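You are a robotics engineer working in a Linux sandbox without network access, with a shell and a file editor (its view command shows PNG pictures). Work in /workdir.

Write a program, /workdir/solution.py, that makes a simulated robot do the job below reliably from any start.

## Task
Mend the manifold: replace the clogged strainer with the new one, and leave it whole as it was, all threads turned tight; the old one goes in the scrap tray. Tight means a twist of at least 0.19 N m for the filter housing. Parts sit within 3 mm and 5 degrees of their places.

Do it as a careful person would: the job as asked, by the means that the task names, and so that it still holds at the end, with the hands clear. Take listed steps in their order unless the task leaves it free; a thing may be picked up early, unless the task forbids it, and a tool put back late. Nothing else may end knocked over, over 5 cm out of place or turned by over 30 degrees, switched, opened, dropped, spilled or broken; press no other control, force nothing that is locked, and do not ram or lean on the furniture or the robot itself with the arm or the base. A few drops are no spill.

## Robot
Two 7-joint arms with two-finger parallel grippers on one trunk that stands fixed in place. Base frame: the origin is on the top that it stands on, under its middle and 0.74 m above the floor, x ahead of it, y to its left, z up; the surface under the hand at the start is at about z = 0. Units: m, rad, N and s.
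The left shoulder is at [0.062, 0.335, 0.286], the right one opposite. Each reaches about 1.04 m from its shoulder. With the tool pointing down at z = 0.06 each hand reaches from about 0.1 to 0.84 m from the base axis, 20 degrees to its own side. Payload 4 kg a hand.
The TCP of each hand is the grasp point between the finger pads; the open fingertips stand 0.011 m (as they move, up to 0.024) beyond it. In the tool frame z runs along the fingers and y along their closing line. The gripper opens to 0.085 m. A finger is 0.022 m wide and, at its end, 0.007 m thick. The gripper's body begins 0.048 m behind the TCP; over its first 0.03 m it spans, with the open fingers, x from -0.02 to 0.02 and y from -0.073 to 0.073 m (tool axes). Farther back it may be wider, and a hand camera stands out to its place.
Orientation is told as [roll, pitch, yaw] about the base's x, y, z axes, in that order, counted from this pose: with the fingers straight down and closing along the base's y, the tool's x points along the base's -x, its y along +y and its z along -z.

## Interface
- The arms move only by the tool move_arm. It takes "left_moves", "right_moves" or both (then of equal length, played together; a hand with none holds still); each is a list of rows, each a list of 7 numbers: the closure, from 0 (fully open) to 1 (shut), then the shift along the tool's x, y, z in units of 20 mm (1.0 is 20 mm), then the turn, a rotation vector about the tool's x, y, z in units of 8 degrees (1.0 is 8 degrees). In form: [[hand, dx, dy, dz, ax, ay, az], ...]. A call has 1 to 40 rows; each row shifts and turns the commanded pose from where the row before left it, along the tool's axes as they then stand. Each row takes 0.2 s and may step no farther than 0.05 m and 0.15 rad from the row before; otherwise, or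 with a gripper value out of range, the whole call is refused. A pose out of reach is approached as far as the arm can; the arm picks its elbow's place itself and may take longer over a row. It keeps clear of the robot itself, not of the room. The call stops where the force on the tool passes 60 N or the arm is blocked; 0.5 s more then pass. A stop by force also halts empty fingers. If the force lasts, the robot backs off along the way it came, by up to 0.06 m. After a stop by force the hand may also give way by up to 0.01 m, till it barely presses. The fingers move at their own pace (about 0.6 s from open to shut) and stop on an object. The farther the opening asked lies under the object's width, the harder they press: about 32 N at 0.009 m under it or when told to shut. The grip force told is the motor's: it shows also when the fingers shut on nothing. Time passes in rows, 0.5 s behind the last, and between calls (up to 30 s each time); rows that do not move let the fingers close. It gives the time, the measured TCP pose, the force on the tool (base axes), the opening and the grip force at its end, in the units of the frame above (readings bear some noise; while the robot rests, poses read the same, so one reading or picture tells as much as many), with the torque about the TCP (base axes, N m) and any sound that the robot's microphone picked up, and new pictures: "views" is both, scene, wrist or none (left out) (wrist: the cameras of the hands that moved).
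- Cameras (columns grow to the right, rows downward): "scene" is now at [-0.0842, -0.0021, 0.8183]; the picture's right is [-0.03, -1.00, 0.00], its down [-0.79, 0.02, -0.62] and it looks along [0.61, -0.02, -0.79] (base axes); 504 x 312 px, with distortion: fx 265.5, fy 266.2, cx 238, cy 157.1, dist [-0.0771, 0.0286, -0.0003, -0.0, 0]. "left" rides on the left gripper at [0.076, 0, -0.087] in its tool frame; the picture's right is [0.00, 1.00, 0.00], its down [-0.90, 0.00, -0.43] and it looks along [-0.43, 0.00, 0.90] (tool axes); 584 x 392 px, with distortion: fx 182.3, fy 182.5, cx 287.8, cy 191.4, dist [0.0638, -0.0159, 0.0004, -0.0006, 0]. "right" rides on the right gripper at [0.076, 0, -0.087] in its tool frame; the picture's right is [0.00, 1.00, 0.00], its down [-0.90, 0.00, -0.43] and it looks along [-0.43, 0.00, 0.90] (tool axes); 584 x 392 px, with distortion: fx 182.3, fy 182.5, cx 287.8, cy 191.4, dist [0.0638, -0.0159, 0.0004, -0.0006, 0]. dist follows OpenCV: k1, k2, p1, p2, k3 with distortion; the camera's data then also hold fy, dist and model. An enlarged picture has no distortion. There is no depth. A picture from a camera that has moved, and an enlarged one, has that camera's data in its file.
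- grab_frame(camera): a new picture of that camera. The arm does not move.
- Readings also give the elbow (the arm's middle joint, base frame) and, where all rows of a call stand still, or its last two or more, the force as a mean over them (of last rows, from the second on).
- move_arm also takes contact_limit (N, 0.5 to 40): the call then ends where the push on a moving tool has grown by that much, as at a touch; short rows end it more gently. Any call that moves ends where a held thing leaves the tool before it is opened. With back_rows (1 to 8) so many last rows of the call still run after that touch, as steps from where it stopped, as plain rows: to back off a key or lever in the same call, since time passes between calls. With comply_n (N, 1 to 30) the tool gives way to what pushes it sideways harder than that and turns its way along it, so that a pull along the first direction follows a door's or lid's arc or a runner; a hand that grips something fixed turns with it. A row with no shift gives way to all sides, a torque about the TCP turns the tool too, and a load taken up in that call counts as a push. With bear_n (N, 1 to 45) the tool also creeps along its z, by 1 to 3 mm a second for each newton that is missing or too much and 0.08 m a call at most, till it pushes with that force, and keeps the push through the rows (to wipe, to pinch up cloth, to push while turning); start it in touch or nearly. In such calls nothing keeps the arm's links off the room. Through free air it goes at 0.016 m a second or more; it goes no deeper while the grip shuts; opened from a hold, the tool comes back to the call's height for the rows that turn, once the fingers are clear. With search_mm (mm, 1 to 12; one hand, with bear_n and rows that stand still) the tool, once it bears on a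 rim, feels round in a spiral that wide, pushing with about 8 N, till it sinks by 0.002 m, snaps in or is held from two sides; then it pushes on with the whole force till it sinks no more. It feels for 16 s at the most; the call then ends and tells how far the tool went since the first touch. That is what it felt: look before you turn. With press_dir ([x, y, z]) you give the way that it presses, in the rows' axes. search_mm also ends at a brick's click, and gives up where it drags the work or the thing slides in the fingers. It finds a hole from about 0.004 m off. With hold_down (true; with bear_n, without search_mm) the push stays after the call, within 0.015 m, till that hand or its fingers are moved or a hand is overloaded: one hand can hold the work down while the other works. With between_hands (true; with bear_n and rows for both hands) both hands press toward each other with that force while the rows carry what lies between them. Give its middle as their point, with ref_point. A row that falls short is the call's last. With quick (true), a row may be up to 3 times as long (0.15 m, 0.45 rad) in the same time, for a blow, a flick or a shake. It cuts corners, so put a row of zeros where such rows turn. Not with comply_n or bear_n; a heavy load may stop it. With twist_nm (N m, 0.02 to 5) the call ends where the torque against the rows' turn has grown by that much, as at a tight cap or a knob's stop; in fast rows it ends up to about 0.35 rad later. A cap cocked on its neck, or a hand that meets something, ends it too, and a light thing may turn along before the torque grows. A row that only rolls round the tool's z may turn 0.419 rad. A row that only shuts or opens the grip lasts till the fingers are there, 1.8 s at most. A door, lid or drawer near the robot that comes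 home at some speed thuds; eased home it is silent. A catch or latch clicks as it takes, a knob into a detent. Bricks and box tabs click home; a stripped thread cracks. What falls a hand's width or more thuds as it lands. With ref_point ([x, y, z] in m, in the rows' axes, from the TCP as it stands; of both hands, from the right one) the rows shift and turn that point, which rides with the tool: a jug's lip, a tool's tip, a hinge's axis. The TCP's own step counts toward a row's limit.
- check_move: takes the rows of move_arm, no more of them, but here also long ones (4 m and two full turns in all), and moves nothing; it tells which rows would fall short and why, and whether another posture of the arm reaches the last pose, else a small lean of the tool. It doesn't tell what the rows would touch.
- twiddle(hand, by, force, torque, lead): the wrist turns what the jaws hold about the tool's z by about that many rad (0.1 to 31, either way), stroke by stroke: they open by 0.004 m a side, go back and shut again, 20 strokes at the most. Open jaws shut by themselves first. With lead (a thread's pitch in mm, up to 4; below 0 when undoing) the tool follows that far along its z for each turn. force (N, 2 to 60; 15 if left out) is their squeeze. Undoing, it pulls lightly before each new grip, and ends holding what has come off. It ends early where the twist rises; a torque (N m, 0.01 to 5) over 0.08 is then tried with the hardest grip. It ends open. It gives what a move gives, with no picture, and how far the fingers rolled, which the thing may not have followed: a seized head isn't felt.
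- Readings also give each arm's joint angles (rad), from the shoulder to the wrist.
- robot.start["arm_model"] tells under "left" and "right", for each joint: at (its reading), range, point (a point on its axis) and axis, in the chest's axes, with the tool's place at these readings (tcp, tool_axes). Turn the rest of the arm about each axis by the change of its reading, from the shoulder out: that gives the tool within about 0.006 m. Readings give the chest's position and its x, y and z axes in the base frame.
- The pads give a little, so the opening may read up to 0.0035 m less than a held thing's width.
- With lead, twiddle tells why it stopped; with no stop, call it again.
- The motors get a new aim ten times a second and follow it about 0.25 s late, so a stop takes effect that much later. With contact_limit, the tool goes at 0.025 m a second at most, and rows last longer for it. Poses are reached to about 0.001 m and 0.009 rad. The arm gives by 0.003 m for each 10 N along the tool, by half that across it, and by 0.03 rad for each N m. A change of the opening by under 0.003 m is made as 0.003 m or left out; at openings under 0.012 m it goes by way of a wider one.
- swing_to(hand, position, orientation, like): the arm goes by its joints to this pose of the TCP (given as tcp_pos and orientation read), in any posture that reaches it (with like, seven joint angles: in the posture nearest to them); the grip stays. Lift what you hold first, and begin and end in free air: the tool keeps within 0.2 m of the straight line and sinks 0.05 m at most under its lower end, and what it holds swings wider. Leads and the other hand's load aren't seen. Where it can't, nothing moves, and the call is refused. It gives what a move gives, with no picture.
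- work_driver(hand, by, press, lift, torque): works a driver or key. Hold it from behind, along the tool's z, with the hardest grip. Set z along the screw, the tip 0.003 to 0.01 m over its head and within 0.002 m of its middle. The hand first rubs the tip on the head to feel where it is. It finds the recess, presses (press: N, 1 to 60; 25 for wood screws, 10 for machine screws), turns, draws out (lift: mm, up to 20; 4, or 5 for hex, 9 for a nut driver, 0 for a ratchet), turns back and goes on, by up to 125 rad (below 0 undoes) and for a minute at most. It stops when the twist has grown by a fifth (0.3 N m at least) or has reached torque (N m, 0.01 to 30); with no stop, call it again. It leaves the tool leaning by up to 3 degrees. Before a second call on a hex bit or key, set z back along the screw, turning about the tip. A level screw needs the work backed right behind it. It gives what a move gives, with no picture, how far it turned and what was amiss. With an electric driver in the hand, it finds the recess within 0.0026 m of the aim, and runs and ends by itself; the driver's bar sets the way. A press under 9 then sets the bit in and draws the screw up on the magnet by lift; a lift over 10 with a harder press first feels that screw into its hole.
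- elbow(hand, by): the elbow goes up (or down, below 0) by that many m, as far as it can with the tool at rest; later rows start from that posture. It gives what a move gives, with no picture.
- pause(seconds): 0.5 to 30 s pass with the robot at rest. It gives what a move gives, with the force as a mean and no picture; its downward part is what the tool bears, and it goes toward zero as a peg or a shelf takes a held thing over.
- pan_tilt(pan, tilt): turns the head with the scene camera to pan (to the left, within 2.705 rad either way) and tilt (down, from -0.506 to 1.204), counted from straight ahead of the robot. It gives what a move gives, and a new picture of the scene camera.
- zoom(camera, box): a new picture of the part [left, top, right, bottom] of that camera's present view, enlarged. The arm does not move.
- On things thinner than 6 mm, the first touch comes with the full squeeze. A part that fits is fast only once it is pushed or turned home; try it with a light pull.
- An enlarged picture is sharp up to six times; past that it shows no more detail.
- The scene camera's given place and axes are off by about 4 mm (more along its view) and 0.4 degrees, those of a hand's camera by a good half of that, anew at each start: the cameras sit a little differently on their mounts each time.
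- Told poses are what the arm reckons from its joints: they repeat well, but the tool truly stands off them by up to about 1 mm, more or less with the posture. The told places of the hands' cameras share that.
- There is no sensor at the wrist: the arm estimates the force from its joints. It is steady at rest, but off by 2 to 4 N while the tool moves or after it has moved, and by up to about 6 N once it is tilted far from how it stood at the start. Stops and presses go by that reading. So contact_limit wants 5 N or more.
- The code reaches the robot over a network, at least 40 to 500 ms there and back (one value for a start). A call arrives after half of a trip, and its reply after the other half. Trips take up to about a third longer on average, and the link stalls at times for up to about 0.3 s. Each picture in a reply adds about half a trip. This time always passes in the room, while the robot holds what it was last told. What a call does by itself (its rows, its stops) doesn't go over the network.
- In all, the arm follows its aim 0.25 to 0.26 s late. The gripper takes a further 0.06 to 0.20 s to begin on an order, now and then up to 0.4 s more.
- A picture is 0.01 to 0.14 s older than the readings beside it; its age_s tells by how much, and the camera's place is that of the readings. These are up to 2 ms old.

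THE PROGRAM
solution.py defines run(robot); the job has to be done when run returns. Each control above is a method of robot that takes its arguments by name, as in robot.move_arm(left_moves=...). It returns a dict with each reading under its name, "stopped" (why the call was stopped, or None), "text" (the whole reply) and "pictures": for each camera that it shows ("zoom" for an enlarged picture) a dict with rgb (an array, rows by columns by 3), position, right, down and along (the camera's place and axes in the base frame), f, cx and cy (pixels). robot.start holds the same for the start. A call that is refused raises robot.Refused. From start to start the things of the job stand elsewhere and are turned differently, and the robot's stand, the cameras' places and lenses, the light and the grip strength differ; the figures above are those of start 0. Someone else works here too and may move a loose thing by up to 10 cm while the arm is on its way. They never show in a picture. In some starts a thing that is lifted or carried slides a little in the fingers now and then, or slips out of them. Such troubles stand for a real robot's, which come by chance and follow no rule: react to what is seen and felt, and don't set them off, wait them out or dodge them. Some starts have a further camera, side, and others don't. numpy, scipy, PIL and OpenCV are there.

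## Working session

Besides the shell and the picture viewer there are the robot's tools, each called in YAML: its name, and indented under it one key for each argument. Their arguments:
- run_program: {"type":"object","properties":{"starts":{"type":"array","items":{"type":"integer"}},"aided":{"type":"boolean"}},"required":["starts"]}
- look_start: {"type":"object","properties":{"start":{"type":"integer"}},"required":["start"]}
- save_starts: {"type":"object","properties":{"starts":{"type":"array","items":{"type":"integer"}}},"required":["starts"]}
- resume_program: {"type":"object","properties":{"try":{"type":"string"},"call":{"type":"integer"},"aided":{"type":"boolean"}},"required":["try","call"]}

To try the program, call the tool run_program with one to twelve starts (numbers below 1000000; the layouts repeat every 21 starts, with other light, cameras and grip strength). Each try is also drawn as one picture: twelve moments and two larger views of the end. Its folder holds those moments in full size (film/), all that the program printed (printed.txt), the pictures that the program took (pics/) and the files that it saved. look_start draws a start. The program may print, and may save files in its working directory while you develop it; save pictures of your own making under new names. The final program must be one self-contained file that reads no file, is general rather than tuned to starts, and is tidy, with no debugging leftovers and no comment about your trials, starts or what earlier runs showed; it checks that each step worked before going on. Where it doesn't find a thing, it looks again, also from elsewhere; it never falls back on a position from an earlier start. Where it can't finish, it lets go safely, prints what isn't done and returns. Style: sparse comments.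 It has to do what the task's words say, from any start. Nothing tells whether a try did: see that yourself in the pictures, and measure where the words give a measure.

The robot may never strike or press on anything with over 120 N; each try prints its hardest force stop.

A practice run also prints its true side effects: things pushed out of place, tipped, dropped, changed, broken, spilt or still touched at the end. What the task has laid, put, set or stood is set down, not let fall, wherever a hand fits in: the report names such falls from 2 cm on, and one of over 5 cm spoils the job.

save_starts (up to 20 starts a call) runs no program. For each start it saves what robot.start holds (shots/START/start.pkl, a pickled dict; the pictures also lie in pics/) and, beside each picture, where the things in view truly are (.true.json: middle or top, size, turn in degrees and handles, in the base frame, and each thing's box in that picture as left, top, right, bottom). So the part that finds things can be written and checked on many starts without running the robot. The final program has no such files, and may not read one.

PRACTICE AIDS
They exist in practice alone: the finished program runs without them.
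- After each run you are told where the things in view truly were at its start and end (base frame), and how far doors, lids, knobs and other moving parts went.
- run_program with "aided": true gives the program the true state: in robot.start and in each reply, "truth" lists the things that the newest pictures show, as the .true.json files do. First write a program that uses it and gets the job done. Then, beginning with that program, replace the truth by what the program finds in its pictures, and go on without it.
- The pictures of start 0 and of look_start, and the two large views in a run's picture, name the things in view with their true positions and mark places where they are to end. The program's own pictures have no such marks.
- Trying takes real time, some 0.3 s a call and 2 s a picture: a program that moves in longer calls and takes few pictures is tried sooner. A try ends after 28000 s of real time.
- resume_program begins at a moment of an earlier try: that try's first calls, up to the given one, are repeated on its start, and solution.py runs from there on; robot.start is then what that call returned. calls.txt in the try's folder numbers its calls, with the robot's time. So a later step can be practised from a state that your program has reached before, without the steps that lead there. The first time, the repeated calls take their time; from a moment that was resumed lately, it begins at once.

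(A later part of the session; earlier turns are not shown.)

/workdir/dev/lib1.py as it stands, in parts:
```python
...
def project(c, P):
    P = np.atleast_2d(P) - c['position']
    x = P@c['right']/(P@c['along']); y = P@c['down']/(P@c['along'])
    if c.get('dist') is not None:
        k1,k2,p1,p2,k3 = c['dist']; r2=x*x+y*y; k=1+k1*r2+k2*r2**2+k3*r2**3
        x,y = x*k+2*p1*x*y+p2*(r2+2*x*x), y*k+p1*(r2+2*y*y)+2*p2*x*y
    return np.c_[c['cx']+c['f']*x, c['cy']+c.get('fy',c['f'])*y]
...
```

```bash
cd /workdir && cat dev/aided2.py && cat dev/data1.py && cat dev/mont.py && ls runs/010_start4
```

```text
KEYS=('retainer','clogged','sprayer man','housing','new','tray')
class Lost(Exception): pass
def T(b,name,cams=('scene','left','right')):
    for c in cams:
        b.call('grab_frame',camera=c)
        for t in b.last2.get('truth',[]):
            if name in t['name']: return t
def snap(b,h,P,w,name):
    b.n+=1
    zoomat(b,h,P,w,'%02d_%s'%(b.n,name.replace(' ','_')))
def row(g,dz=0,az=0): return [g,0,0,dz/0.02,0,0,az/np.radians(8)]
def mv(b,h,rows,**kw): return b.call('move_arm',**{h+'_moves':rows},**kw)
def cgo(b,h,*a,**k):
    p0=b.pose(h)[0]
    b.go(h,*a,**k)
    if b.last[h+'_gripper_width']<0.015 or 'left the tool' in str(b.last['stopped']):
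        b.show(h,'EVENT LOST from %s to %s'%(p0,a[0])); raise Lost()
    if b.last2.get('heard'): b.show(h,'heard')
def lift(b,h,dz,step=0.01):
    p=b.pose(h)[0]; cgo(b,h,p+[0,0,dz],None,step=step)
def setdown(b,h,xy,z,zc,open_,name):
    cgo(b,h,[*xy,zc],0)
    cgo(b,h,[*xy,z+0.015],0); inhand(b,h,name)
    cgo(b,h,[*xy,z-0.008],0,step=0.002,contact_limit=5); b.show(h,'down')
    b.jaws(h,open_); b.go(h,[*xy,0.22],0)
def pick(b,h,name,dz,open_):
    b.go(h,b.pose(h)[0]*[1,1,0]+[0,0,0.23],None,grip=open_)
    t=T(b,name); c=t['centre']; top=t['foot_top_z'][1]
    b.go(h,[c[0],c[1],0.23],0,grip=open_)
    if 25<t['tilt']: 
        snap(b,h,c,50,'fallen_'+name); print('EVENT fallen',t); raise SystemExit
    for i in range(3):
        b.go(h,[c[0],c[1],top+0.05],0,grip=open_)
        snap(b,h,[c[0],c[1],top-0.02],50,'pre_'+name)
        t2=T(b,name,(h,'scene'))
        if np.linalg.norm(np.subtract(c,t2['centre']))<0.003: break
        print('EVENT moved',t,t2); c=t2['centre']
    b.go(h,[c[0],c[1],top+dz],0,step=0.01); b.jaws(h,1); b.show(h,'grip '+name)
    if b.last[h+'_gripper_width']<0.015: print('EVENT empty'); raise Lost()
    inhand(b,h,name)
def inhand(b,h,name):
    p=b.pose(h)[0]; snap(b,h,p-[0,0,0.025],60,'held_'+name)
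    for t in b.last2['truth']:
        if name in t['name']: print('   inhand',name,np.round((np.array(t['centre'])-p)*1000,1),'tilt',t['tilt'],'at',p)
def retry(b,f):
    for i in range(4):
        try: return f(i)
        except Lost:
            b.call('pause',seconds=2); print(b.last2.get('heard')); b.call('grab_frame',camera='scene'); truth(b,*KEYS)
    raise SystemExit
def run(robot):
    try: job(robot)
    except SystemExit: print('gave up')
def job(robot):
    b = Bot(robot); L='left'; R='right'; X,Y=0.53,0.0
    b.go(L,[0.45,0.28,0.3],0)
    b.go(R,[X,Y,0.3],0,grip=0.15); snap(b,R,[X,Y,0.14],60,'h0hi')
    b.go(R,[X,Y,0.22],0); snap(b,R,[X,Y,0.14],60,'h0')
    b.go(R,[X,Y,0.22],-np.pi); snap(b,R,[X,Y,0.14],60,'h180')
    b.go(R,[X,Y,0.3],-np.pi); snap(b,R,[X,Y,0.14],60,'h180hi')
    A=-4.4
    def unscrew():
        z=T(b,'housing',(R,'scene'))['foot_top_z'][1]-0.02
        b.go(R,[X,Y,0.22],A,grip=0.2)
        for i in range(8):
            b.go(R,[X,Y,z],A,step=0.015,turn=0.149,grip=0.2)
            b.jaws(R,1)
            z+=0.002
            b.go(R,[X,Y,z],A+4.19,turn=0.149); z0=b.pose(R)[0][2]
            mv(b,R,[row(1,-0.001)]*3+[row(1)]*2)
            if b.pose(R)[0][2]-z0>0.0015: break
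            mv(b,R,[row(1,0.001)]*3)
            b.jaws(R,0.2)
        print('off after',i+1)
    def f(i):
        if T(b,'housing')['centre'][2]<0.1: return
        unscrew(); inhand(b,R,'housing')
        lift(b,R,0.082); inhand(b,R,'housing')
        setdown(b,R,[0.42,-0.19],0.094,0.24,0.1,'housing')
    retry(b,f)
    def f(i):
        pick(b,R,'retainer',0.01,0.4); lift(b,R,0.025,0.004); inhand(b,R,'retainer')
        setdown(b,R,[0.42,-0.08],0.0445,0.19,0.4,'retainer')
    retry(b,f)
    def f(i):
        pick(b,R,'clogged',-0.002,0.4); lift(b,R,0.078); inhand(b,R,'clogged')
        setdown(b,R,[0.55,-0.24],0.075,0.21,0.4,'clogged')
    retry(b,f)
    b.go(R,[0.47,-0.25,0.25],0)
    def f(i):
        pick(b,L,'new',-0.002,0.4); lift(b,L,0.14); inhand(b,L,'new')
        cgo(b,L,[X-0.02,Y,0.215],0); snap(b,L,[X,Y,0.146],40,'post')
        cgo(b,L,[X,Y,0.21],0); inhand(b,L,'new')
        cgo(b,L,[X,Y,0.185],0,step=0.002,contact_limit=6); b.show(L,'enter')
        cgo(b,L,[X,Y,0.128],0,step=0.003,contact_limit=6); b.show(L,'home'); inhand(b,L,'new')
        b.jaws(L,0.4); b.go(L,[X,Y,0.21],0); snap(b,L,[X,Y,0.12],50,'seated'); b.go(L,[0.45,0.28,0.3],0)
    retry(b,f)
    def f(i):
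        pick(b,R,'retainer',0.01,0.4); lift(b,R,0.14); inhand(b,R,'retainer')
        cgo(b,R,[X-0.02,Y,0.19],0); snap(b,R,[X,Y,0.146],40,'post')
        cgo(b,R,[X,Y,0.18],0); inhand(b,R,'retainer')
        cgo(b,R,[X,Y,0.165],0,step=0.002,contact_limit=6); b.show(R,'enter')
        for i in range(12):
            mv(b,R,[row(1,0.001),row(1),row(1)]); b.show(R,'press')
            if b.last['right_ft_force'][2]>22: break
        inhand(b,R,'retainer')
        b.jaws(R,0.4); b.go(R,[X,Y,0.21],0); snap(b,R,[X,Y,0.12],50,'seated')
    retry(b,f)
    def f(i):
        pick(b,R,'housing',-0.02,0.1); lift(b,R,0.15); inhand(b,R,'housing')
        cgo(b,R,[X,Y,0.243],-0.2); inhand(b,R,'housing')
        cgo(b,R,[X,Y,0.165],-0.2,step=0.004,contact_limit=6); b.show(R,'over')
        cgo(b,R,[X,Y,0.145],-0.2,step=0.001,contact_limit=6); b.show(R,'rest'); inhand(b,R,'housing')
    retry(b,f)
    z=b.pose(R)[0][2]
    for i in range(8):
        z-=0.002
        b.go(R,[X,Y,z],A,turn=0.149,twist_nm=0.25); b.show(R,'stroke')
        st=b.last['stopped']
        b.call('grab_frame',camera=R); truth(b,'housing')
        if st: break
        b.jaws(R,0.2)
        b.go(R,[X,Y,z],-0.2,turn=0.149)
        b.jaws(R,1)
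    b.jaws(R,0.1); b.show(R,'open'); b.go(R,[X,Y,0.24],None)
    b.call('grab_frame',camera=R); truth(b,*KEYS)
def views(b,name):
    t=T(b,name)
    if t is None: print('EVENT gone',name); return
    print('FELL',t['name'],t['centre'],t['tilt'],t['yaw'])
    c=np.array(t['centre'])
    if c[2]<-0.05 or abs(c[1])>0.42 or c[0]>0.75: return
    h='left' if c[1]>0.03 else 'right'; o='right' if h=='left' else 'left'
    b.go(o,[0.47,0.3 if o=='left' else -0.3,0.3],0)
    b.go(h,[0.5,0.1 if h=='left' else -0.1,0.32],0,grip=0); b.n+=1; b.frame(h,'%02d_over_%s'%(b.n,name)); b.zoom(h,[110,20,470,261],'%02d_overz_%s'%(b.n,name))
    w=50 if name=='housing' else 35
    for dx,dy in ((0.0,0.06),(0.06,-0.06)):
        b.go(h,[max(c[0],0.38)+dx,c[1]+dy,0.2],0); snap(b,h,c,w,'lie_'+name)
def job(robot):
    b = Bot(robot); L='left'; R='right'; X,Y=0.53,0.0
    rng=np.random.default_rng(int(abs(robot.start['left_tcp_pos'][0])*1e4))
    b.zoom('scene',[100,60,400,246],'00_scene')
    for h,o,sg in ((L,R,1),(R,L,-1)):
        b.go(o,[0.47,-sg*0.3,0.3],0)
        b.go(h,[0.5,sg*0.1,0.32],0); b.n+=1; b.frame(h,'%02d_over'%b.n); b.zoom(h,[110,20,470,261],'%02d_overz'%b.n)
        for z,yaw in ((0.28,0),(0.2,0),(0.2,sg*np.pi),(0.28,sg*np.pi)):
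            b.go(h,[X,Y,z],yaw,turn=0.149); snap(b,h,[X,Y,0.125 if z<0.25 else 0.1],105 if z<0.25 else 70,'cal_'+h)
        if h==L: b.go(h,[0.47,0.3,0.3],0,turn=0.149)
    A=-4.4
    z=0.142
    for i in range(8):
        b.go(R,[X,Y,0.2 if i==0 else z],A,step=0.015,turn=0.149,grip=0.2)
        if i==0: b.go(R,[X,Y,z],A)
        b.jaws(R,1)
        z+=0.002
        b.go(R,[X,Y,z],A+4.19,turn=0.149); z0=b.pose(R)[0][2]
        if i>3:
            mv(b,R,[row(1,-0.001)]*3+[row(1)]*2)
            if b.pose(R)[0][2]-z0>0.0015: break
            mv(b,R,[row(1,0.001)]*3)
        b.jaws(R,0.2)
    def wide(h,name):
        p=b.pose(h)[0]; b.n+=1; b.zoom(h,[128,95,448,310] if name=='housing' else [178,115,398,263],'%02d_hover_%s'%(b.n,name)); truth(b,name)
    def drop(h,z,to,name):
        wide(h,name)
        s=rng.uniform(0.1,1); p=np.array([X,Y])*(1-s)+np.array(to)*s
        cgo(b,h,[*p,z],0); print('drop',name,p)
        b.jaws(h,0.1); b.call('pause',seconds=3); views(b,name)
    def mani(h):
        b.go(h,[X-0.01,Y,0.2],0,grip=0.3); snap(b,h,[X,Y,0.08],80,'mani_'+h)
    try:
        lift(b,R,0.082); drop(R,0.238,[0.44,-0.1],'housing')
    except Lost: return views(b,'housing')
    try:
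        b.go(L,[0.47,0.3,0.3],0); mani(R)
        pick(b,R,'retainer',0.01,0.4); lift(b,R,0.018,0.004); drop(R,0.18,[0.44,-0.02],'retainer')
    except Lost: views(b,'retainer')
    try:
        b.go(L,[0.47,0.3,0.3],0); mani(R)
        pick(b,R,'clogged',-0.002,0.4); lift(b,R,0.073); drop(R,0.206,[0.54,-0.13],'clogged')
    except Lost: views(b,'clogged')
    try:
        b.go(R,[0.47,-0.3,0.3],0); mani(L)
        c=T(b,'new')['centre']
        pick(b,L,'new',-0.002,0.4); lift(b,L,0.135); cgo(b,L,[X,Y,0.206],0); d=np.array(c[:2])-[X,Y]
        drop(L,0.206,[X,Y]+d/np.linalg.norm(d)*0.11,'new')
    except Lost: views(b,'new')
import sys
from PIL import Image, ImageDraw
out=sys.argv[1]; cols=int(sys.argv[2]); fs=sys.argv[3:]
ims=[Image.open(f).convert('RGB') for f in fs]
W=max(i.size[0] for i in ims); H=max(i.size[1] for i in ims)
s=min(1,1560/(W*cols)); W=int(W*s); H=int(H*s)
M=Image.new('RGB',(W*cols,H*((len(ims)+cols-1)//cols)))
for j,im in enumerate(ims):
    if s<1: im=im.resize((int(im.size[0]*s),int(im.size[1]*s)),Image.LANCZOS)
    ImageDraw.Draw(im).text((3,3),'/'.join(fs[j].split('/')[-2:]),fill=(255,255,0))
    M.paste(im,((j%cols)*W,(j//cols)*H))
M.save(out)
00_scene.pkl
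00_scene.png
01_over.pkl
01_over.png
01_overz.pkl
01_overz.png
02_cal_left.pkl
02_cal_left.png
03_cal_left.pkl
03_cal_left.png
04_cal_left.pkl
04_cal_left.png
05_cal_left.pkl
05_cal_left.png
06_over.pkl
06_over.png
06_overz.pkl
06_overz.png
07_cal_right.pkl
07_cal_right.png
08_cal_right.pkl
08_cal_right.png
09_cal_right.pkl
09_cal_right.png
10_cal_right.pkl
10_cal_right.png
11_hover_housing.pkl
11_hover_housing.png
12_over_housing.pkl
12_over_housing.png
12_overz_housing.pkl
12_overz_housing.png
13_lie_housing.pkl
13_lie_housing.png
14_lie_housing.pkl
14_lie_housing.png
15_mani_right.pkl
15_mani_right.png
16_pre_retainer.pkl
16_pre_retainer.png
17_held_retainer.pkl
17_held_retainer.png
18_hover_retainer.pkl
18_hover_retainer.png
19_over_retainer.pkl
19_over_retainer.png
19_overz_retainer.pkl
19_overz_retainer.png
20_lie_retainer.pkl
20_lie_retainer.png
21_lie_retainer.pkl
21_lie_retainer.png
22_mani_right.pkl
22_mani_right.png
23_pre_clogged.pkl
23_pre_clogged.png
24_held_clogged.pkl
24_held_clogged.png
25_hover_clogged.pkl
25_hover_clogged.png
26_over_clogged.pkl
26_over_clogged.png
26_overz_clogged.pkl
26_overz_clogged.png
27_lie_clogged.pkl
27_lie_clogged.png
28_lie_clogged.pkl
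28_lie_clogged.png
29_mani_left.pkl
29_mani_left.png
30_pre_new.pkl
30_pre_new.png
31_held_new.pkl
31_held_new.png
32_hover_new.pkl
32_hover_new.png
33_over_new.pkl
33_over_new.png
33_overz_new.pkl
33_overz_new.png
34_lie_new.pkl
34_lie_new.png
35_lie_new.pkl
35_lie_new.png
calls.txt
film
film.png
pics
printed.txt
solution.py
```

```bash
cd /workdir && python dev/mont.py m0.png 3 runs/010_start4/{00_scene,01_over,01_overz,02_cal_left,03_cal_left,04_cal_left,05_cal_left,06_over,06_overz,11_hover_housing,15_mani_right,18_hover_retainer}.png && python dev/mont.py m1.png 3 runs/010_start4/{13_lie_housing,14_lie_housing,16_pre_retainer,17_held_retainer,20_lie_retainer,22_mani_right,25_hover_clogged,27_lie_clogged,29_mani_left,30_pre_new,32_hover_new,34_lie_new}.png
```

```text
(no output)
```

View /workdir/m0.png

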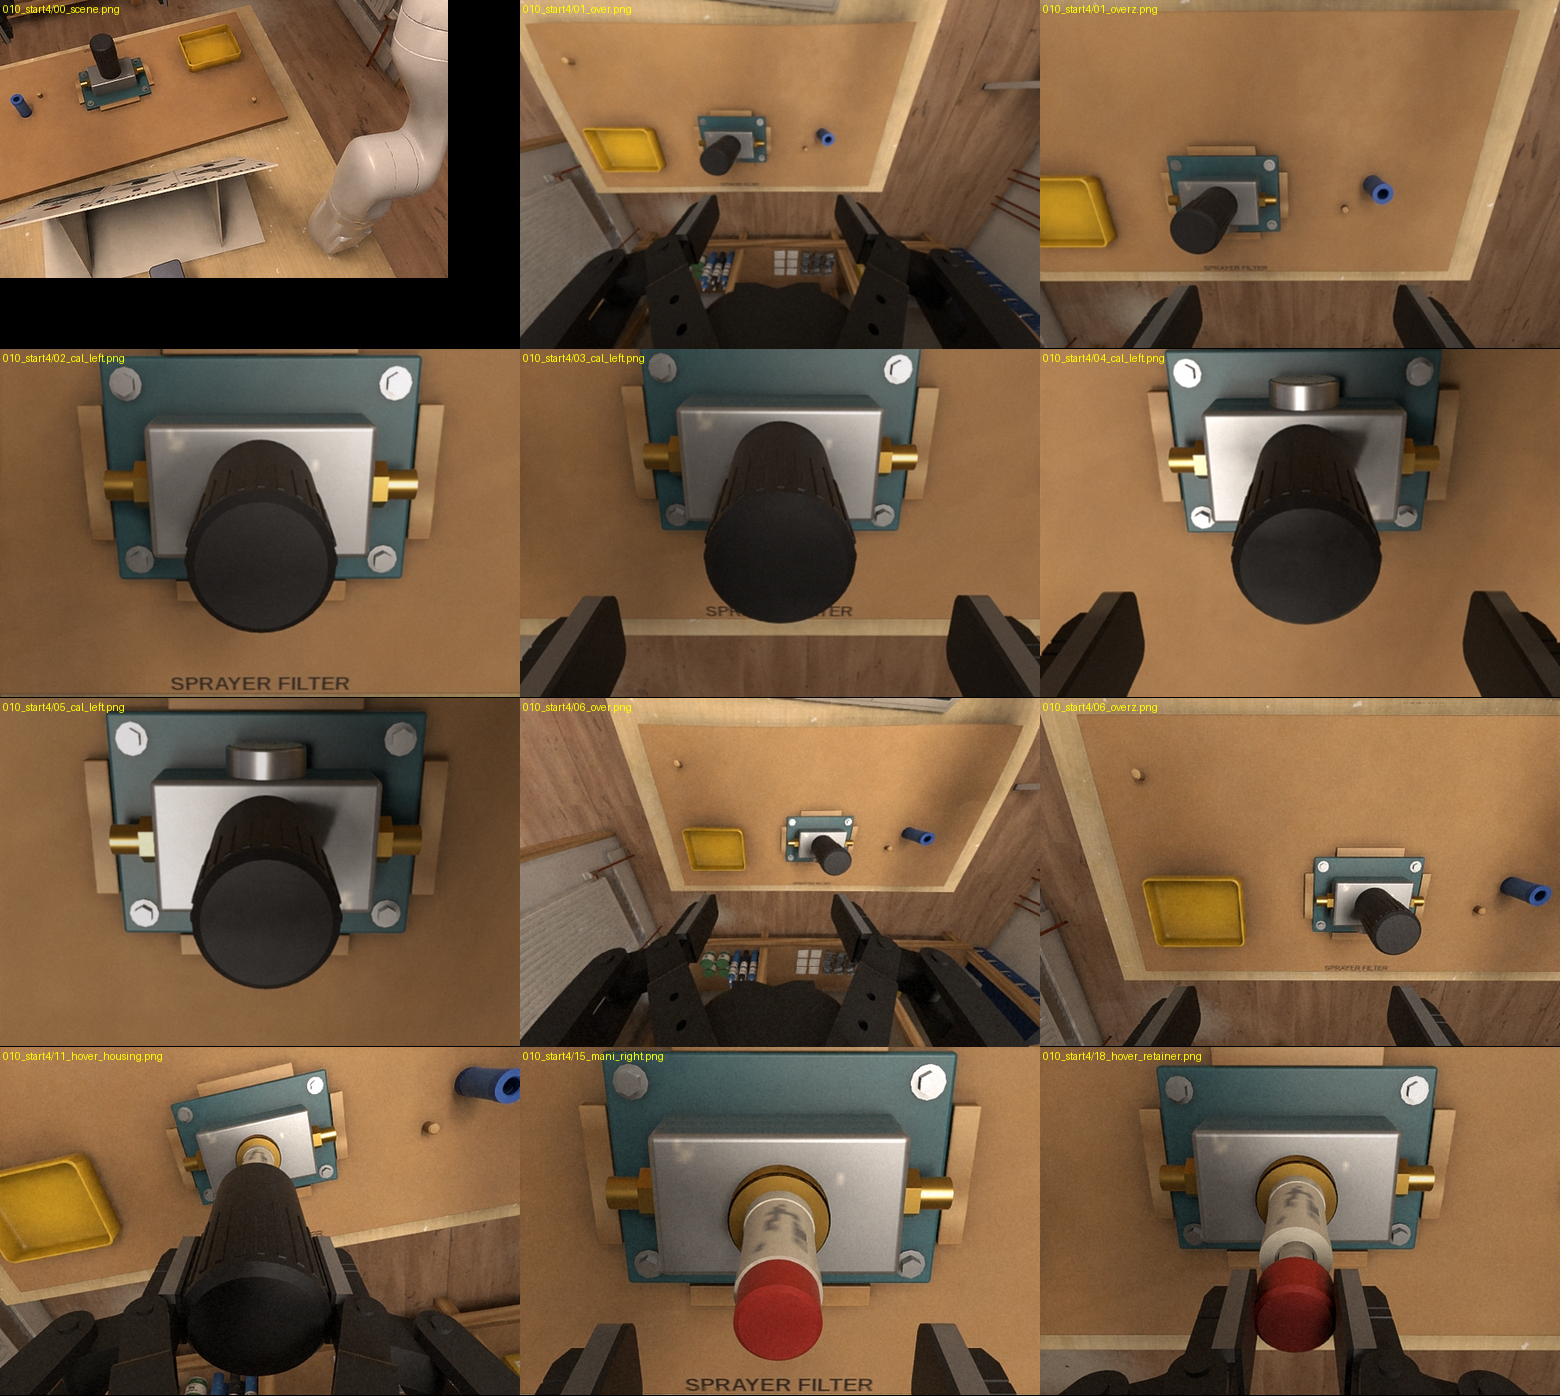

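View /workdir/m1.png

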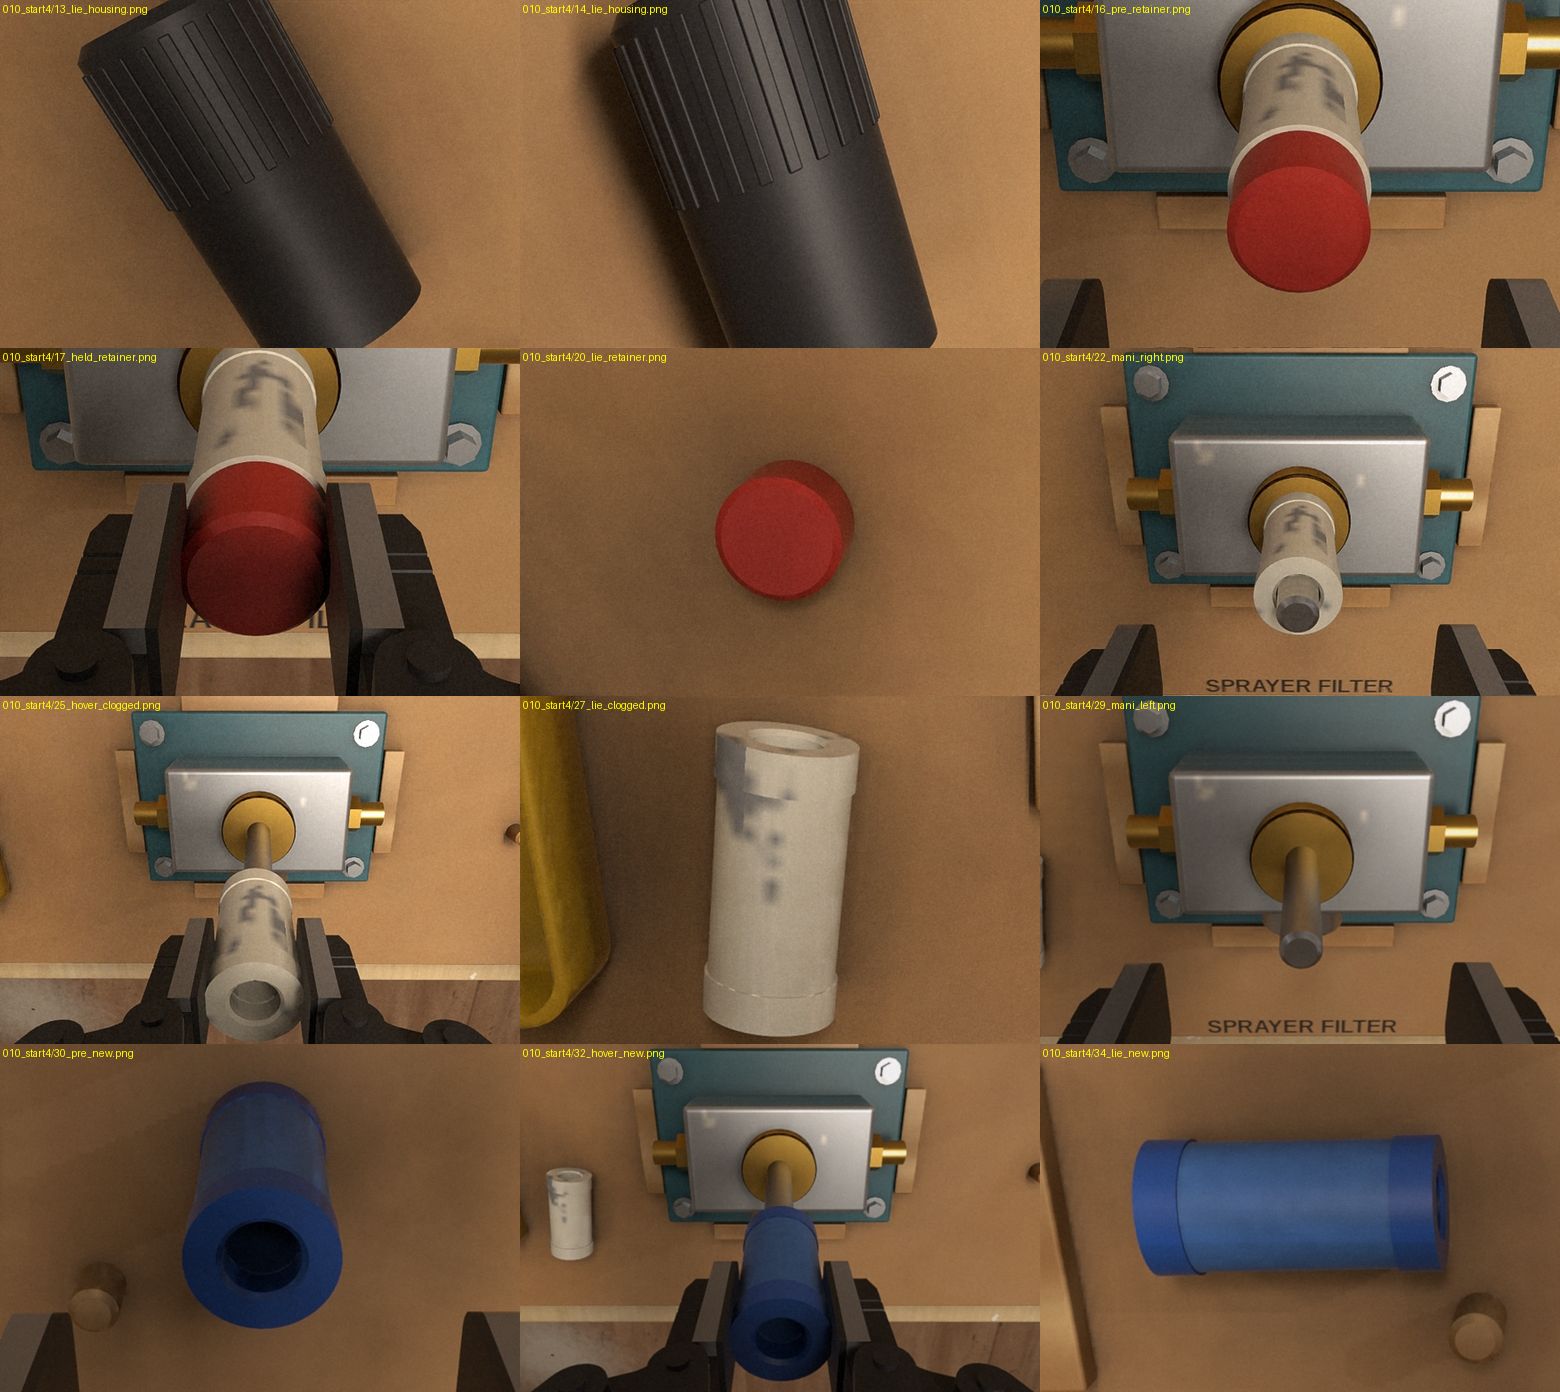

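```bash
cd /workdir && grep -h -E "EVENT|FELL" runs/010_*/printed.txt | cut -c1-170 | head -50; for s in 0 1 2 3; do echo start $s; grep -E "inhand|EVENT" runs/008_start$s/printed.txt | cut -c1-110; done | head -120
```

```text
FELL filter housing [0.452, -0.088, 0.066] 0 -140.0
FELL filter retainer [0.437, -0.02, 0.03] 90 92.0
FELL clogged strainer [0.538, -0.125, 0.031] 90 180.0
FELL new strainer [0.62, 0.063, 0.031] 90 -90.0
FELL filter housing [0.36, -0.115, 0.042] 90 98.0
FELL filter retainer [0.484, -0.038, 0.038] 90 132.0
FELL clogged strainer [0.538, -0.133, 0.031] 90 -179.0
FELL new strainer [0.477, 0.14, 0.031] 90 -139.0
FELL filter housing [0.296, 0.072, 0.024] 90 1.0
FELL filter retainer [0.441, -0.018, 0.026] 0 90.0
FELL clogged strainer [0.539, -0.124, 0.046] 0 91.0
FELL new strainer [0.529, 0.039, 0.094] 0 -168.0
FELL filter housing [0.421, -0.166, 0.042] 90 159.0
FELL filter retainer [0.476, -0.012, 0.034] 0 90.0
FELL clogged strainer [0.313, -0.255, -0.727] 90 168.0
FELL new strainer [0.498, 0.171, 0.031] 90 173.0
FELL filter housing [0.38, -0.107, 0.042] 90 -64.0
FELL filter retainer [0.477, -0.011, 0.034] 0 90.0
FELL clogged strainer [0.536, -0.141, 0.031] 90 -180.0
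FELL new strainer [0.517, 0.131, 0.031] 90 -170.0
FELL filter housing [0.394, -0.104, 0.042] 90 115.0
FELL filter retainer [0.373, -0.019, 0.026] 0 87.0
FELL clogged strainer [0.575, -0.137, 0.031] 90 -100.0
FELL new strainer [0.522, 0.137, 0.031] 90 -179.0
FELL filter housing [0.377, -0.085, 0.042] 90 -73.0
FELL filter retainer [0.465, -0.014, 0.034] 0 90.0
FELL clogged strainer [0.558, -0.127, 0.031] 90 5.0
FELL new strainer [0.632, 0.164, 0.031] 90 -174.0
FELL filter housing [0.441, -0.099, 0.066] 0 -138.0
FELL filter retainer [0.421, -0.008, 0.03] 90 90.0
FELL clogged strainer [0.559, -0.157, 0.031] 90 78.0
FELL new strainer [0.5, 0.136, 0.031] 90 179.0
start 0
   inhand housing [  0.3  -0.3 -27.6] tilt 0 at [5.297e-01 3.000e-04 1.566e-01]
   inhand housing [  0.1  -0.4 -27.9] tilt 0 at [5.299e-01 4.000e-04 2.389e-01]
   inhand housing [  0.3  -0.6 -27.6] tilt 0 at [ 0.4197 -0.1894  0.1086]
   inhand retainer [ -0.6  -0.2 -17.8] tilt 0 at [5.306e-01 2.000e-04 1.618e-01]
   inhand retainer [ -1.4  -0.4 -17.7] tilt 1 at [5.304e-01 4.000e-04 1.867e-01]
   inhand retainer [ -0.8  -0.2 -17.7] tilt 0 at [ 0.4198 -0.0808  0.0597]
   inhand clogged [ -0.2  -0.3 -25. ] tilt 0 at [5.302e-01 3.000e-04 1.330e-01]
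   inhand clogged [  0.1   0.  -25.1] tilt 0 at [ 0.5299 -0.      0.2101]
   inhand clogged [ -0.5  -0.3 -24.6] tilt 0 at [ 0.5495 -0.2397  0.0896]
   inhand new [ -0.1   0.4 -25. ] tilt 0 at [0.4441 0.0846 0.071 ]
EVENT LOST from [0.4441 0.0846 0.071 ] to [0.4441 0.0846 0.211 ] t=244.0 left [0.4442, 0.0844, 0.1574] [-0.002
   inhand new [  0.3   0.1 -25. ] tilt 0 at [0.4457 0.0849 0.071 ]
   inhand new [  0.5   0.8 -25.7] tilt 0 at [0.4455 0.0852 0.2107]
   inhand new [ -0.2   0.1 -25.3] tilt 0 at [ 5.302e-01 -1.000e-04  2.103e-01]
   inhand new [ -0.2   0.2 -25.3] tilt 0 at [ 5.302e-01 -2.000e-04  1.333e-01]
   inhand retainer [ -0.3  -0.3 -18.8] tilt 0 at [ 0.4203 -0.0797  0.0448]
   inhand retainer [ -0.9  -0.1 -18.5] tilt 0 at [ 0.4209 -0.0799  0.1845]
   inhand retainer [ -0.8  -0.2 -16.9] tilt 0 at [ 0.5298 -0.0008  0.1799]
   inhand retainer [ -0.1   0.2 -18. ] tilt 1 at [0.5301 0.0008 0.162 ]
   inhand housing [ -0.6  -0.1 -27.6] tilt 0 at [ 0.4216 -0.1889  0.0936]
   inhand housing [  0.3   0.2 -27.5] tilt 0 at [ 0.4207 -0.1892  0.2435]
   inhand housing [ -0.4  -0.8 -27.8] tilt 1 at [0.5304 0.0008 0.2428]
   inhand housing [ -0.1   0.  -28.1] tilt 0 at [0.5301 0.     0.1511]
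start 1
   inhand housing [ -0.3   0.1 -28.5] tilt 0 at [ 5.303e-01 -1.000e-04  1.555e-01]
EVENT LOST from [ 5.303e-01 -1.000e-04  1.555e-01] to [ 5.303e-01 -1.000e-04  2.375e-01] t=126.8 right [0.53, 
   inhand housing [  5.6  -1.7 -31.7] tilt 5 at [ 5.294e-01 -3.000e-04  1.627e-01]
   inhand housing [  5.2  -1.  -31.8] tilt 6 at [0.5298 0.     0.2448]
   inhand housing [  5.5   0.4 -32.2] tilt 6 at [ 0.4195 -0.1904  0.1092]
   inhand retainer [  0.3  -0.4 -18.3] tilt 0 at [5.297e-01 4.000e-04 1.623e-01]
   inhand retainer [ -0.1  -0.4 -19.3] tilt 0 at [5.301e-01 4.000e-04 1.873e-01]
   inhand retainer [  0.5  -0.4 -18.5] tilt 1 at [ 0.4195 -0.0796  0.0595]
   inhand clogged [  0.3  -0.2 -24.8] tilt 0 at [0.5297 0.0012 0.1328]
   inhand clogged [  0.1   0.1 -25.1] tilt 0 at [0.5299 0.0019 0.2101]
   inhand clogged [  0.9  -0.1 -25.8] tilt 0 at [ 0.5501 -0.2399  0.0898]
   inhand new [ -0.1   1.1 -25.4] tilt 0 at [0.5021 0.1499 0.0714]
   inhand new [  0.4   1.  -26.1] tilt 0 at [0.5016 0.15   0.2111]
   inhand new [  0.4   0.6 -25.8] tilt 0 at [5.306e-01 4.000e-04 2.098e-01]
   inhand new [  0.5   0.3 -25.2] tilt 0 at [ 5.305e-01 -3.000e-04  1.332e-01]
   inhand retainer [  0.5   0.2 -19.3] tilt 0 at [ 0.4195 -0.0802  0.0453]
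   inhand retainer [  1.2   0.  -18.6] tilt 1 at [ 0.4198 -0.081   0.1846]
   inhand retainer [  1.3  -0.5 -18.5] tilt 0 at [ 5.297e-01 -5.000e-04  1.805e-01]
   inhand retainer [  1.3   0.2 -19.4] tilt 0 at [0.5297 0.0008 0.1634]
   inhand housing [  0.2  -0.4 -27.8] tilt 0 at [ 0.4208 -0.1906  0.0938]
EVENT LOST from [ 0.4208 -0.1906  0.0938] to [ 0.4208 -0.1906  0.2438] t=347.7 right [0.4204, -0.1904, 0.2438]
EVENT fallen {'name': 'filter housing', 'centre': [0.422, -0.108, 0.042], 'size': [0.048, 0.048, 0.096], 'yaw'
start 2
   inhand housing [  0.9  -0.7 -30.8] tilt 1 at [ 5.301e-01 -3.000e-04  1.558e-01]
   inhand housing [  0.8  -1.  -30.8] tilt 1 at [ 0.5302 -0.      0.2388]
   inhand housing [ -0.1   0.  -30.2] tilt 1 at [ 0.4201 -0.19    0.1092]
   inhand retainer [ -0.2   0.  -17. ] tilt 0 at [0.5302 0.     0.161 ]
   inhand retainer [  0.1  -0.9 -17.4] tilt 0 at [ 5.299e-01 -1.000e-04  1.864e-01]
   inhand retainer [  0.3  -0.8 -17.2] tilt 0 at [ 0.4197 -0.0802  0.0592]
   inhand clogged [ -0.6  -0.9 -24.8] tilt 0 at [ 5.306e-01 -1.000e-04  1.328e-01]
   inhand clogged [ -0.5  -0.4 -26. ] tilt 1 at [5.305e-01 4.000e-04 2.110e-01]
   inhand clogged [ -1.   -0.9 -24.6] tilt 0 at [ 0.55   -0.2391  0.0896]
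   inhand new [  0.    0.8 -25.8] tilt 0 at [0.532  0.2492 0.0718]
   inhand new [  0.5   0.3 -25.5] tilt 1 at [0.5315 0.2487 0.2105]
   inhand new [  0.8   0.8 -25.8] tilt 1 at [5.302e-01 2.000e-04 2.098e-01]
   inhand new [  0.9   0.2 -25.5] tilt 0 at [ 5.301e-01 -2.000e-04  1.335e-01]
   inhand retainer [  0.6  -0.2 -18.9] tilt 0 at [ 0.4184 -0.0808  0.0449]
   inhand retainer [  0.9  -0.6 -18.3] tilt 0 at [ 0.4191 -0.0804  0.1843]
   inhand retainer [  0.9  -0.9 -18.9] tilt 0 at [ 5.301e-01 -1.000e-04  1.799e-01]
   inhand retainer [  1.   -0.4 -18.1] tilt 4 at [5.300e-01 4.000e-04 1.631e-01]
   inhand housing [ -0.1  -1.  -28. ] tilt 0 at [ 0.4191 -0.19    0.094 ]
   inhand housing [  0.   -0.5 -28.2] tilt 1 at [ 0.419  -0.1895  0.2442]
   inhand housing [  1.   -0.1 -27.7] tilt 0 at [ 0.53   -0.0009  0.2427]
   inhand housing [  0.8  -0.2 -28.7] tilt 0 at [5.302e-01 2.000e-04 1.517e-01]
start 3
   inhand housing [ -0.1  -0.1 -29.1] tilt 0 at [5.301e-01 1.000e-04 1.561e-01]
   inhand housing [ -0.2  -0.4 -29.1] tilt 1 at [5.302e-01 4.000e-04 2.381e-01]
   inhand housing [  0.1   0.1 -28.1] tilt 0 at [ 0.4189 -0.1901  0.1091]
   inhand retainer [  0.2  -0.1 -18.3] tilt 0 at [5.298e-01 1.000e-04 1.623e-01]
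   inhand retainer [  0.3  -0.2 -19.3] tilt 1 at [5.297e-01 2.000e-04 1.873e-01]
   inhand retainer [ -0.4   0.1 -19. ] tilt 0 at [ 0.4204 -0.0801  0.059 ]
   inhand clogged [  0.2   0.6 -24.9] tilt 0 at [5.298e-01 4.000e-04 1.329e-01]
   inhand clogged [  0.1   0.1 -25.6] tilt 0 at [ 5.299e-01 -1.000e-04  2.106e-01]
   inhand clogged [  0.7  -0.5 -24.4] tilt 0 at [ 0.5503 -0.2395  0.0894]
   inhand new [ -0.3   0.  -25. ] tilt 0 at [0.4693 0.193  0.071 ]
   inhand new [  0.   -0.1 -25.2] tilt 0 at [0.469  0.1931 0.2102]
   inhand new [ -0.4  -0.2 -23.1] tilt 0 at [5.304e-01 2.000e-04 2.101e-01]
   inhand new [ -0.1   0.3 -23.3] tilt 0 at [ 5.301e-01 -3.000e-04  1.313e-01]
   inhand retainer [ -0.6  -0.3 -19.3] tilt 0 at [ 0.4206 -0.0787  0.0453]
   inhand retainer [ -0.3   0.2 -19.6] tilt 0 at [ 0.4193 -0.0792  0.1846]
   inhand retainer [ -0.3   0.3 -19.4] tilt 0 at [ 5.293e-01 -3.000e-04  1.804e-01]
   inhand retainer [ -0.7   0.4 -19.2] tilt 0 at [0.5307 0.0006 0.1632]
   inhand housing [ -0.5   0.5 -28.1] tilt 0 at [ 0.4205 -0.1905  0.0941]
   inhand housing [ -0.2  -0.4 -27.7] tilt 1 at [ 0.4202 -0.1896  0.2437]
   inhand housing [ -1.3   0.2 -28.3] tilt 1 at [ 5.303e-01 -2.000e-04  2.423e-01]
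   inhand housing [ -0.7   0.1 -28.9] tilt 0 at [ 5.307e-01 -1.000e-04  1.519e-01]
```

```bash
cd /workdir && python -c "
import pickle,numpy as np
for f in ['runs/010_start4/01_over.pkl','runs/010_start4/03_cal_left.pkl','runs/010_start9/03_cal_left.pkl']:
    d=pickle.load(open(f,'rb'))
    print({k:(v.shape if k=='rgb' else v) for k,v in d['pic'].items()})
    print({k:v for k,v in d['state'].items() if k.startswith('left')})
print(d['truth'])
s=pickle.load(open('shots/3/start.pkl','rb')); print(s.keys()); print(s['pictures'].keys()); print(s['text'][:1500])
"
```

```text
{'position': array([0.4245, 0.1002, 0.4052]), 'right': array([-3.0e-04,  1.0e+00, -1.5e-03]), 'down': array([9.036e-01, 9.000e-04, 4.284e-01]), 'along': array([ 0.4284, -0.0012, -0.9036]), 'f': 182.3, 'cx': 287.8, 'cy': 191.4, 'fy': 182.5, 'dist': array([ 0.0638, -0.0159,  0.0004, -0.0006,  0.    ]), 'model': 'radial', 'age_s': 0.039, 'rgb': (392, 584, 3)}
{'left_tcp_pos': [0.4996, 0.1, 0.3194], 'left_orientation': [-0.002, 0.002, -0.002], 'left_ft_force': [0.7, 0.7, 0.5], 'left_wrist_torque': [-0.14, 0.07, -0.17], 'left_gripper_width': 0.0853, 'left_gripper_force': 0.1, 'left_joint angles': [0.269, 0.48, -0.36, 1.22, 0.162, 1.47, 2.536], 'left_elbow': [0.2468, 0.2841, 0.66], 'left_mean force': [1.17, 0.24, 0.02], "left joints allow a turn about the tool's z of": [1.222, -6.283]}
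{'position': array([ 4.541e-01, -4.000e-04,  2.856e-01]), 'right': array([-0.0101,  1.    ,  0.0061]), 'down': array([0.8997, 0.0064, 0.4365]), 'along': array([ 0.4364,  0.0098, -0.8997]), 'f': 514.9, 'cx': 296.5, 'cy': 202.3, 'age_s': 0.029, 'rgb': (391, 584, 3)}
{'left_tcp_pos': [0.5302, 0.0009, 0.2003], 'left_orientation': [0.005, -0.007, 0.009], 'left_ft_force': [2.8, 1.2, 0.9], 'left_wrist_torque': [-0.17, 0.22, -0.13], 'left_gripper_width': 0.0853, 'left_gripper_force': 0.3, 'left_joint angles': [0.445, 0.738, -0.342, 1.162, 0.248, 1.278, 2.358], 'left_elbow': [0.3161, 0.2141, 0.599], 'left_mean force': [2.36, 0.75, -0.08], "left joints allow a turn about the tool's z of": [1.047, -6.109]}
{'position': array([0.4543, 0.0005, 0.2862]), 'right': array([7.9e-03, 1.0e+00, 3.0e-04]), 'down': array([ 0.9026, -0.0072,  0.4305]), 'along': array([ 0.4305, -0.0032, -0.9026]), 'f': 511.4, 'cx': 293.7, 'cy': 200.9, 'age_s': 0.031, 'rgb': (391, 584, 3)}
{'left_tcp_pos': [0.5299, -0.0003, 0.2003], 'left_orientation': [0.0, 0.0, -0.009], 'left_ft_force': [-1.1, -0.1, 2.8], 'left_wrist_torque': [0.09, -0.2, -0.03], 'left_gripper_width': 0.0853, 'left_gripper_force': 0.2, 'left_joint angles': [0.391, 0.759, -0.454, 1.154, 0.319, 1.297, 2.328], 'left_elbow': [0.328, 0.226, 0.5929], 'left_mean force': [-1.03, -0.42, 1.99], "left joints allow a turn about the tool's z of": [1.047, -6.109]}
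[{'name': 'new strainer', 'centre': [0.441, 0.106, 0.046], 'size': [0.026, 0.026, 0.055], 'yaw': -177.0, 'tilt': 0, 'foot_top_z': [0.018, 0.073]}, {'name': 'filter housing', 'centre': [0.53, 0.0, 0.114], 'size': [0.048, 0.048, 0.096], 'yaw': 90.0, 'tilt': 0, 'foot_top_z': [0.066, 0.162]}, {'name': 'manifold scrap', 'top': [0.55, -0.24, 0.022], 'size': [0.124, 0.094], 'yaw': 90.0}, {'name': 'sprayer manifold', 'centre': [0.53, 0.0, 0.082], 'size': [0.15, 0.11, 0.128], 'yaw': 90.0, 'tilt': 0, 'foot_top_z': [0.018, 0.146]}, {'name': 'sprayer filter board', 'centre': [0.49, 0.0, 0.016], 'size': [0.7, 0.34, 0.032], 'yaw': 90.0, 'tilt': 0, 'foot_top_z': [0.0, 0.032]}, {'name': 'scrap tray', 'centre': [0.55, -0.24, 0.033], 'size': [0.13, 0.1, 0.03], 'yaw': 90.0, 'tilt': 0, 'foot_top_z': [0.018, 0.048]}, {'name': 'leaflet', 'centre': [0.198, 0.046, 0.133], 'size': [0.42, 0.193, 0.265], 'yaw': 90.0, 'tilt': 0, 'foot_top_z': [0.0, 0.265]}]
dict_keys(['stopped', 'text', 'time', 'left_tcp_pos', 'left_orientation', 'left_ft_force', 'left_wrist_torque', 'left_gripper_width', 'left_gripper_force', 'left_joint angles', 'left_elbow', 'right_tcp_pos', 'right_orientation', 'right_ft_force', 'right_wrist_torque', 'right_gripper_width', 'right_gripper_force', 'right_joint angles', 'right_elbow', 'chest position', 'chest axes', 'head pan, tilt', 'pictures', 'arm_model'])
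dict_keys(['scene', 'right', 'left', 'side'])
time: 0.0
left_tcp_pos: [0.4827, 0.2491, 0.3141]
left_orientation: [0.0, 0.0, 0.0]
left_ft_force: [0.0, 0.0, 0.0]
left_wrist_torque: [0.0, 0.0, 0.0]
left_gripper_width: 0.0851
left_gripper_force: 0.0
left_joint angles: [-0.363, 0.407, -0.822, 1.461, 0.298, 1.403, 2.674]
left_elbow: [0.209, 0.395, 0.6738]
right_tcp_pos: [0.4328, -0.1555, 0.3072]
right_orientation: [0.0, 0.0, 0.0]
right_ft_force: [0.0, 0.0, 0.0]
right_wrist_torque: [0.0, 0.0, 0.0]
right_gripper_width: 0.0851
right_gripper_force: 0.0
right_joint angles: [-0.087, 0.337, -0.723, 1.541, 0.227, 1.349, 2.484]
right_elbow: [0.1941, -0.3489, 0.6839]
chest position: [-0.0, -0.0, 0.2858]
chest axes: [[1.0, 0.0004, 0.0], [-0.0004, 1.0, 0.0], [0.0, 0.0, 1.0]]
head pan, tilt: [0.028, 0.885]
```

```bash
mkdir -p /workdir/dev && cd /workdir && cat > dev/colours.py <<'EOF'
import pickle,glob,numpy as np,cv2,sys
sys.path.insert(0,'dev')
from lib1 import project
def feat(rgb):
    f=np.log(cv2.GaussianBlur(rgb.astype(np.float32),(0,0),1.2)+6)
    return np.dstack([f[...,0]-f[...,1],f[...,2]-f[...,1],f[...,1]])
for run in sorted(glob.glob('runs/010_*')):
    for f in ('01_overz','06_overz','00_scene'):
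        d=pickle.load(open(run+'/'+f+'.pkl','rb')); p=d['pic']; F=feat(p['rgb'])
        def at(P):
            uv=project(p,P).round().astype(int); ok=(uv[:,0]>0)&(uv[:,0]<F.shape[1])&(uv[:,1]>0)&(uv[:,1]<F.shape[0])
            return np.round(np.median(F[uv[ok,1],uv[ok,0]],0),2) if ok.any() else np.zeros(3)
        g=np.array([[x,y,0.018] for x in np.arange(.34,.65,.01) for y in np.arange(-.17,.3,.01)])
        b=at(g)
        print(run[9:],f,'board',b,'teal',np.round(at([[.485,y,.026] for y in np.arange(-.04,.04,.005)])-b,2),'tray',np.round(at([[.55,y,.022] for y in np.arange(-.27,-.2,.005)])-b,2),'hous',np.round(at([[.53,y,.162] for y in np.arange(-.012,.012,.002)])-b,2),'table',np.round(at([[.67,y,0] for y in np.arange(-.2,.2,.01)])-b,2))
EOF
python dev/colours.py
```

```text
start12 01_overz board [ 0.13 -0.32  4.76] teal [-0.67  0.44 -0.51] tray [-0.03 -0.99  0.24] hous [-0.25  0.37 -1.06] table [-0.1   0.09  0.11]
start12 06_overz board [ 0.29 -0.43  4.79] teal [-0.43  0.41 -0.02] tray [ 0.01 -0.97 -0.04] hous [-0.22  0.37 -0.61] table [ 0.    0.01 -0.09]
start12 00_scene board [ 0.29 -0.45  4.79] teal [-0.64  0.44 -0.48] tray [-0.02 -1.02  0.23] hous [-0.22  0.37 -1.01] table [ 0.    0.   -0.03]
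start13 01_overz board [ 0.33 -0.39  4.72] teal [-0.66  0.42 -0.49] tray [-0.03 -0.99  0.25] hous [-0.23  0.36 -1.07] table [-0.12  0.09  0.16]
start13 06_overz board [ 0.31 -0.44  4.8 ] teal [-0.44  0.41 -0.04] tray [ 0.   -0.94 -0.04] hous [-0.23  0.36 -0.62] table [-0.1   0.08  0.14]
start13 00_scene board [ 0.32 -0.44  4.73] teal [-0.61  0.42 -0.38] tray [-0.02 -1.01  0.27] hous [-0.23  0.37 -0.81] table [-0.01  0.   -0.02]
start14 01_overz board [ 0.28 -0.45  4.91] teal [-0.61  0.42 -0.5 ] tray [-0.01 -0.96  0.24] hous [-0.2   0.36 -1.05] table [-0.08  0.08  0.13]
start14 06_overz board [ 0.27 -0.45  4.95] teal [-0.43  0.4  -0.03] tray [ 0.   -0.94 -0.02] hous [-0.22  0.36 -0.61] table [-0.07  0.08  0.11]
start14 00_scene board [ 0.27 -0.45  4.97] teal [-0.12  0.15 -0.14] tray [-0.01 -1.02  0.16] hous [-0.22  0.36 -0.87] table [ 0.    0.   -0.01]
start16 01_overz board [ 0.3  -0.42  4.84] teal [-0.62  0.41 -0.48] tray [-0.03 -0.98  0.25] hous [-0.22  0.35 -1.05] table [-0.1   0.07  0.14]
start16 06_overz board [ 0.3  -0.45  4.8 ] teal [-0.43  0.4  -0.04] tray [ 0.01 -0.94 -0.04] hous [-0.23  0.36 -0.62] table [-0.12  0.09  0.19]
start16 00_scene board [ 0.32 -0.45  4.75] teal [-0.6   0.41 -0.42] tray [-0.02 -1.02  0.19] hous [-0.23  0.37 -0.89] table [ 0.    0.01 -0.01]
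start18 01_overz board [ 0.34 -0.46  4.87] teal [-0.62  0.42 -0.47] tray [-0.02 -0.99  0.23] hous [-0.21  0.35 -1.07] table [-0.11  0.08  0.14]
start18 06_overz board [ 0.31 -0.43  5.  ] teal [-0.43  0.4  -0.04] tray [ 0.   -0.91 -0.05] hous [-0.23  0.36 -0.61] table [-0.1   0.09  0.16]
start18 00_scene board [ 0.33 -0.43  4.89] teal [-0.68  0.45 -0.32] tray [-0.01 -0.99  0.17] hous [-0.22  0.37 -0.83] table [-0.02  0.02  0.01]
start4 01_overz board [ 0.31 -0.41  4.75] teal [-0.64  0.42 -0.49] tray [-0.03 -0.96  0.26] hous [-0.22  0.35 -1.04] table [-0.12  0.08  0.2 ]
start4 06_overz board [ 0.3  -0.42  4.85] teal [-0.43  0.4  -0.02] tray [ 0.01 -0.93 -0.03] hous [-0.23  0.35 -0.61] table [-0.07  0.07  0.09]
start4 00_scene board [ 0.37 -0.47  4.78] teal [-0.32  0.3  -0.32] tray [-0.02 -1.02  0.18] hous [-0.21  0.37 -0.87] table [0.01 0.01 0.  ]
start5 01_overz board [ 0.27 -0.37  5.02] teal [-0.62  0.42 -0.48] tray [-0.02 -0.94  0.23] hous [-0.22  0.35 -1.03] table [-0.09  0.08  0.12]
start5 06_overz board [ 0.33 -0.46  4.92] teal [-0.41  0.4  -0.06] tray [ 0.01 -0.92 -0.05] hous [-0.22  0.35 -0.62] table [-0.1   0.09  0.15]
start5 00_scene board [ 0.27 -0.42  4.81] teal [-0.59  0.42 -0.46] tray [-0.02 -0.94  0.23] hous [-0.17  0.33 -0.81] table [-0.1   0.13  0.1 ]
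start9 01_overz board [ 0.26 -0.41  5.23] teal [-0.64  0.42 -0.47] tray [-0.15 -0.93  0.23] hous [-0.23  0.34 -1.02] table [-0.13  0.09  0.19]
start9 06_overz board [ 0.26 -0.44  4.83] teal [-0.44  0.4  -0.01] tray [ 0.01 -0.94 -0.04] hous [-0.22  0.35 -0.61] table [-0.09  0.09  0.16]
start9 00_scene board [ 0.27 -0.43  4.85] teal [-0.68  0.45 -0.39] tray [-0.02 -0.99  0.21] hous [-0.22  0.37 -0.85] table [-0.01  0.   -0.06]
```

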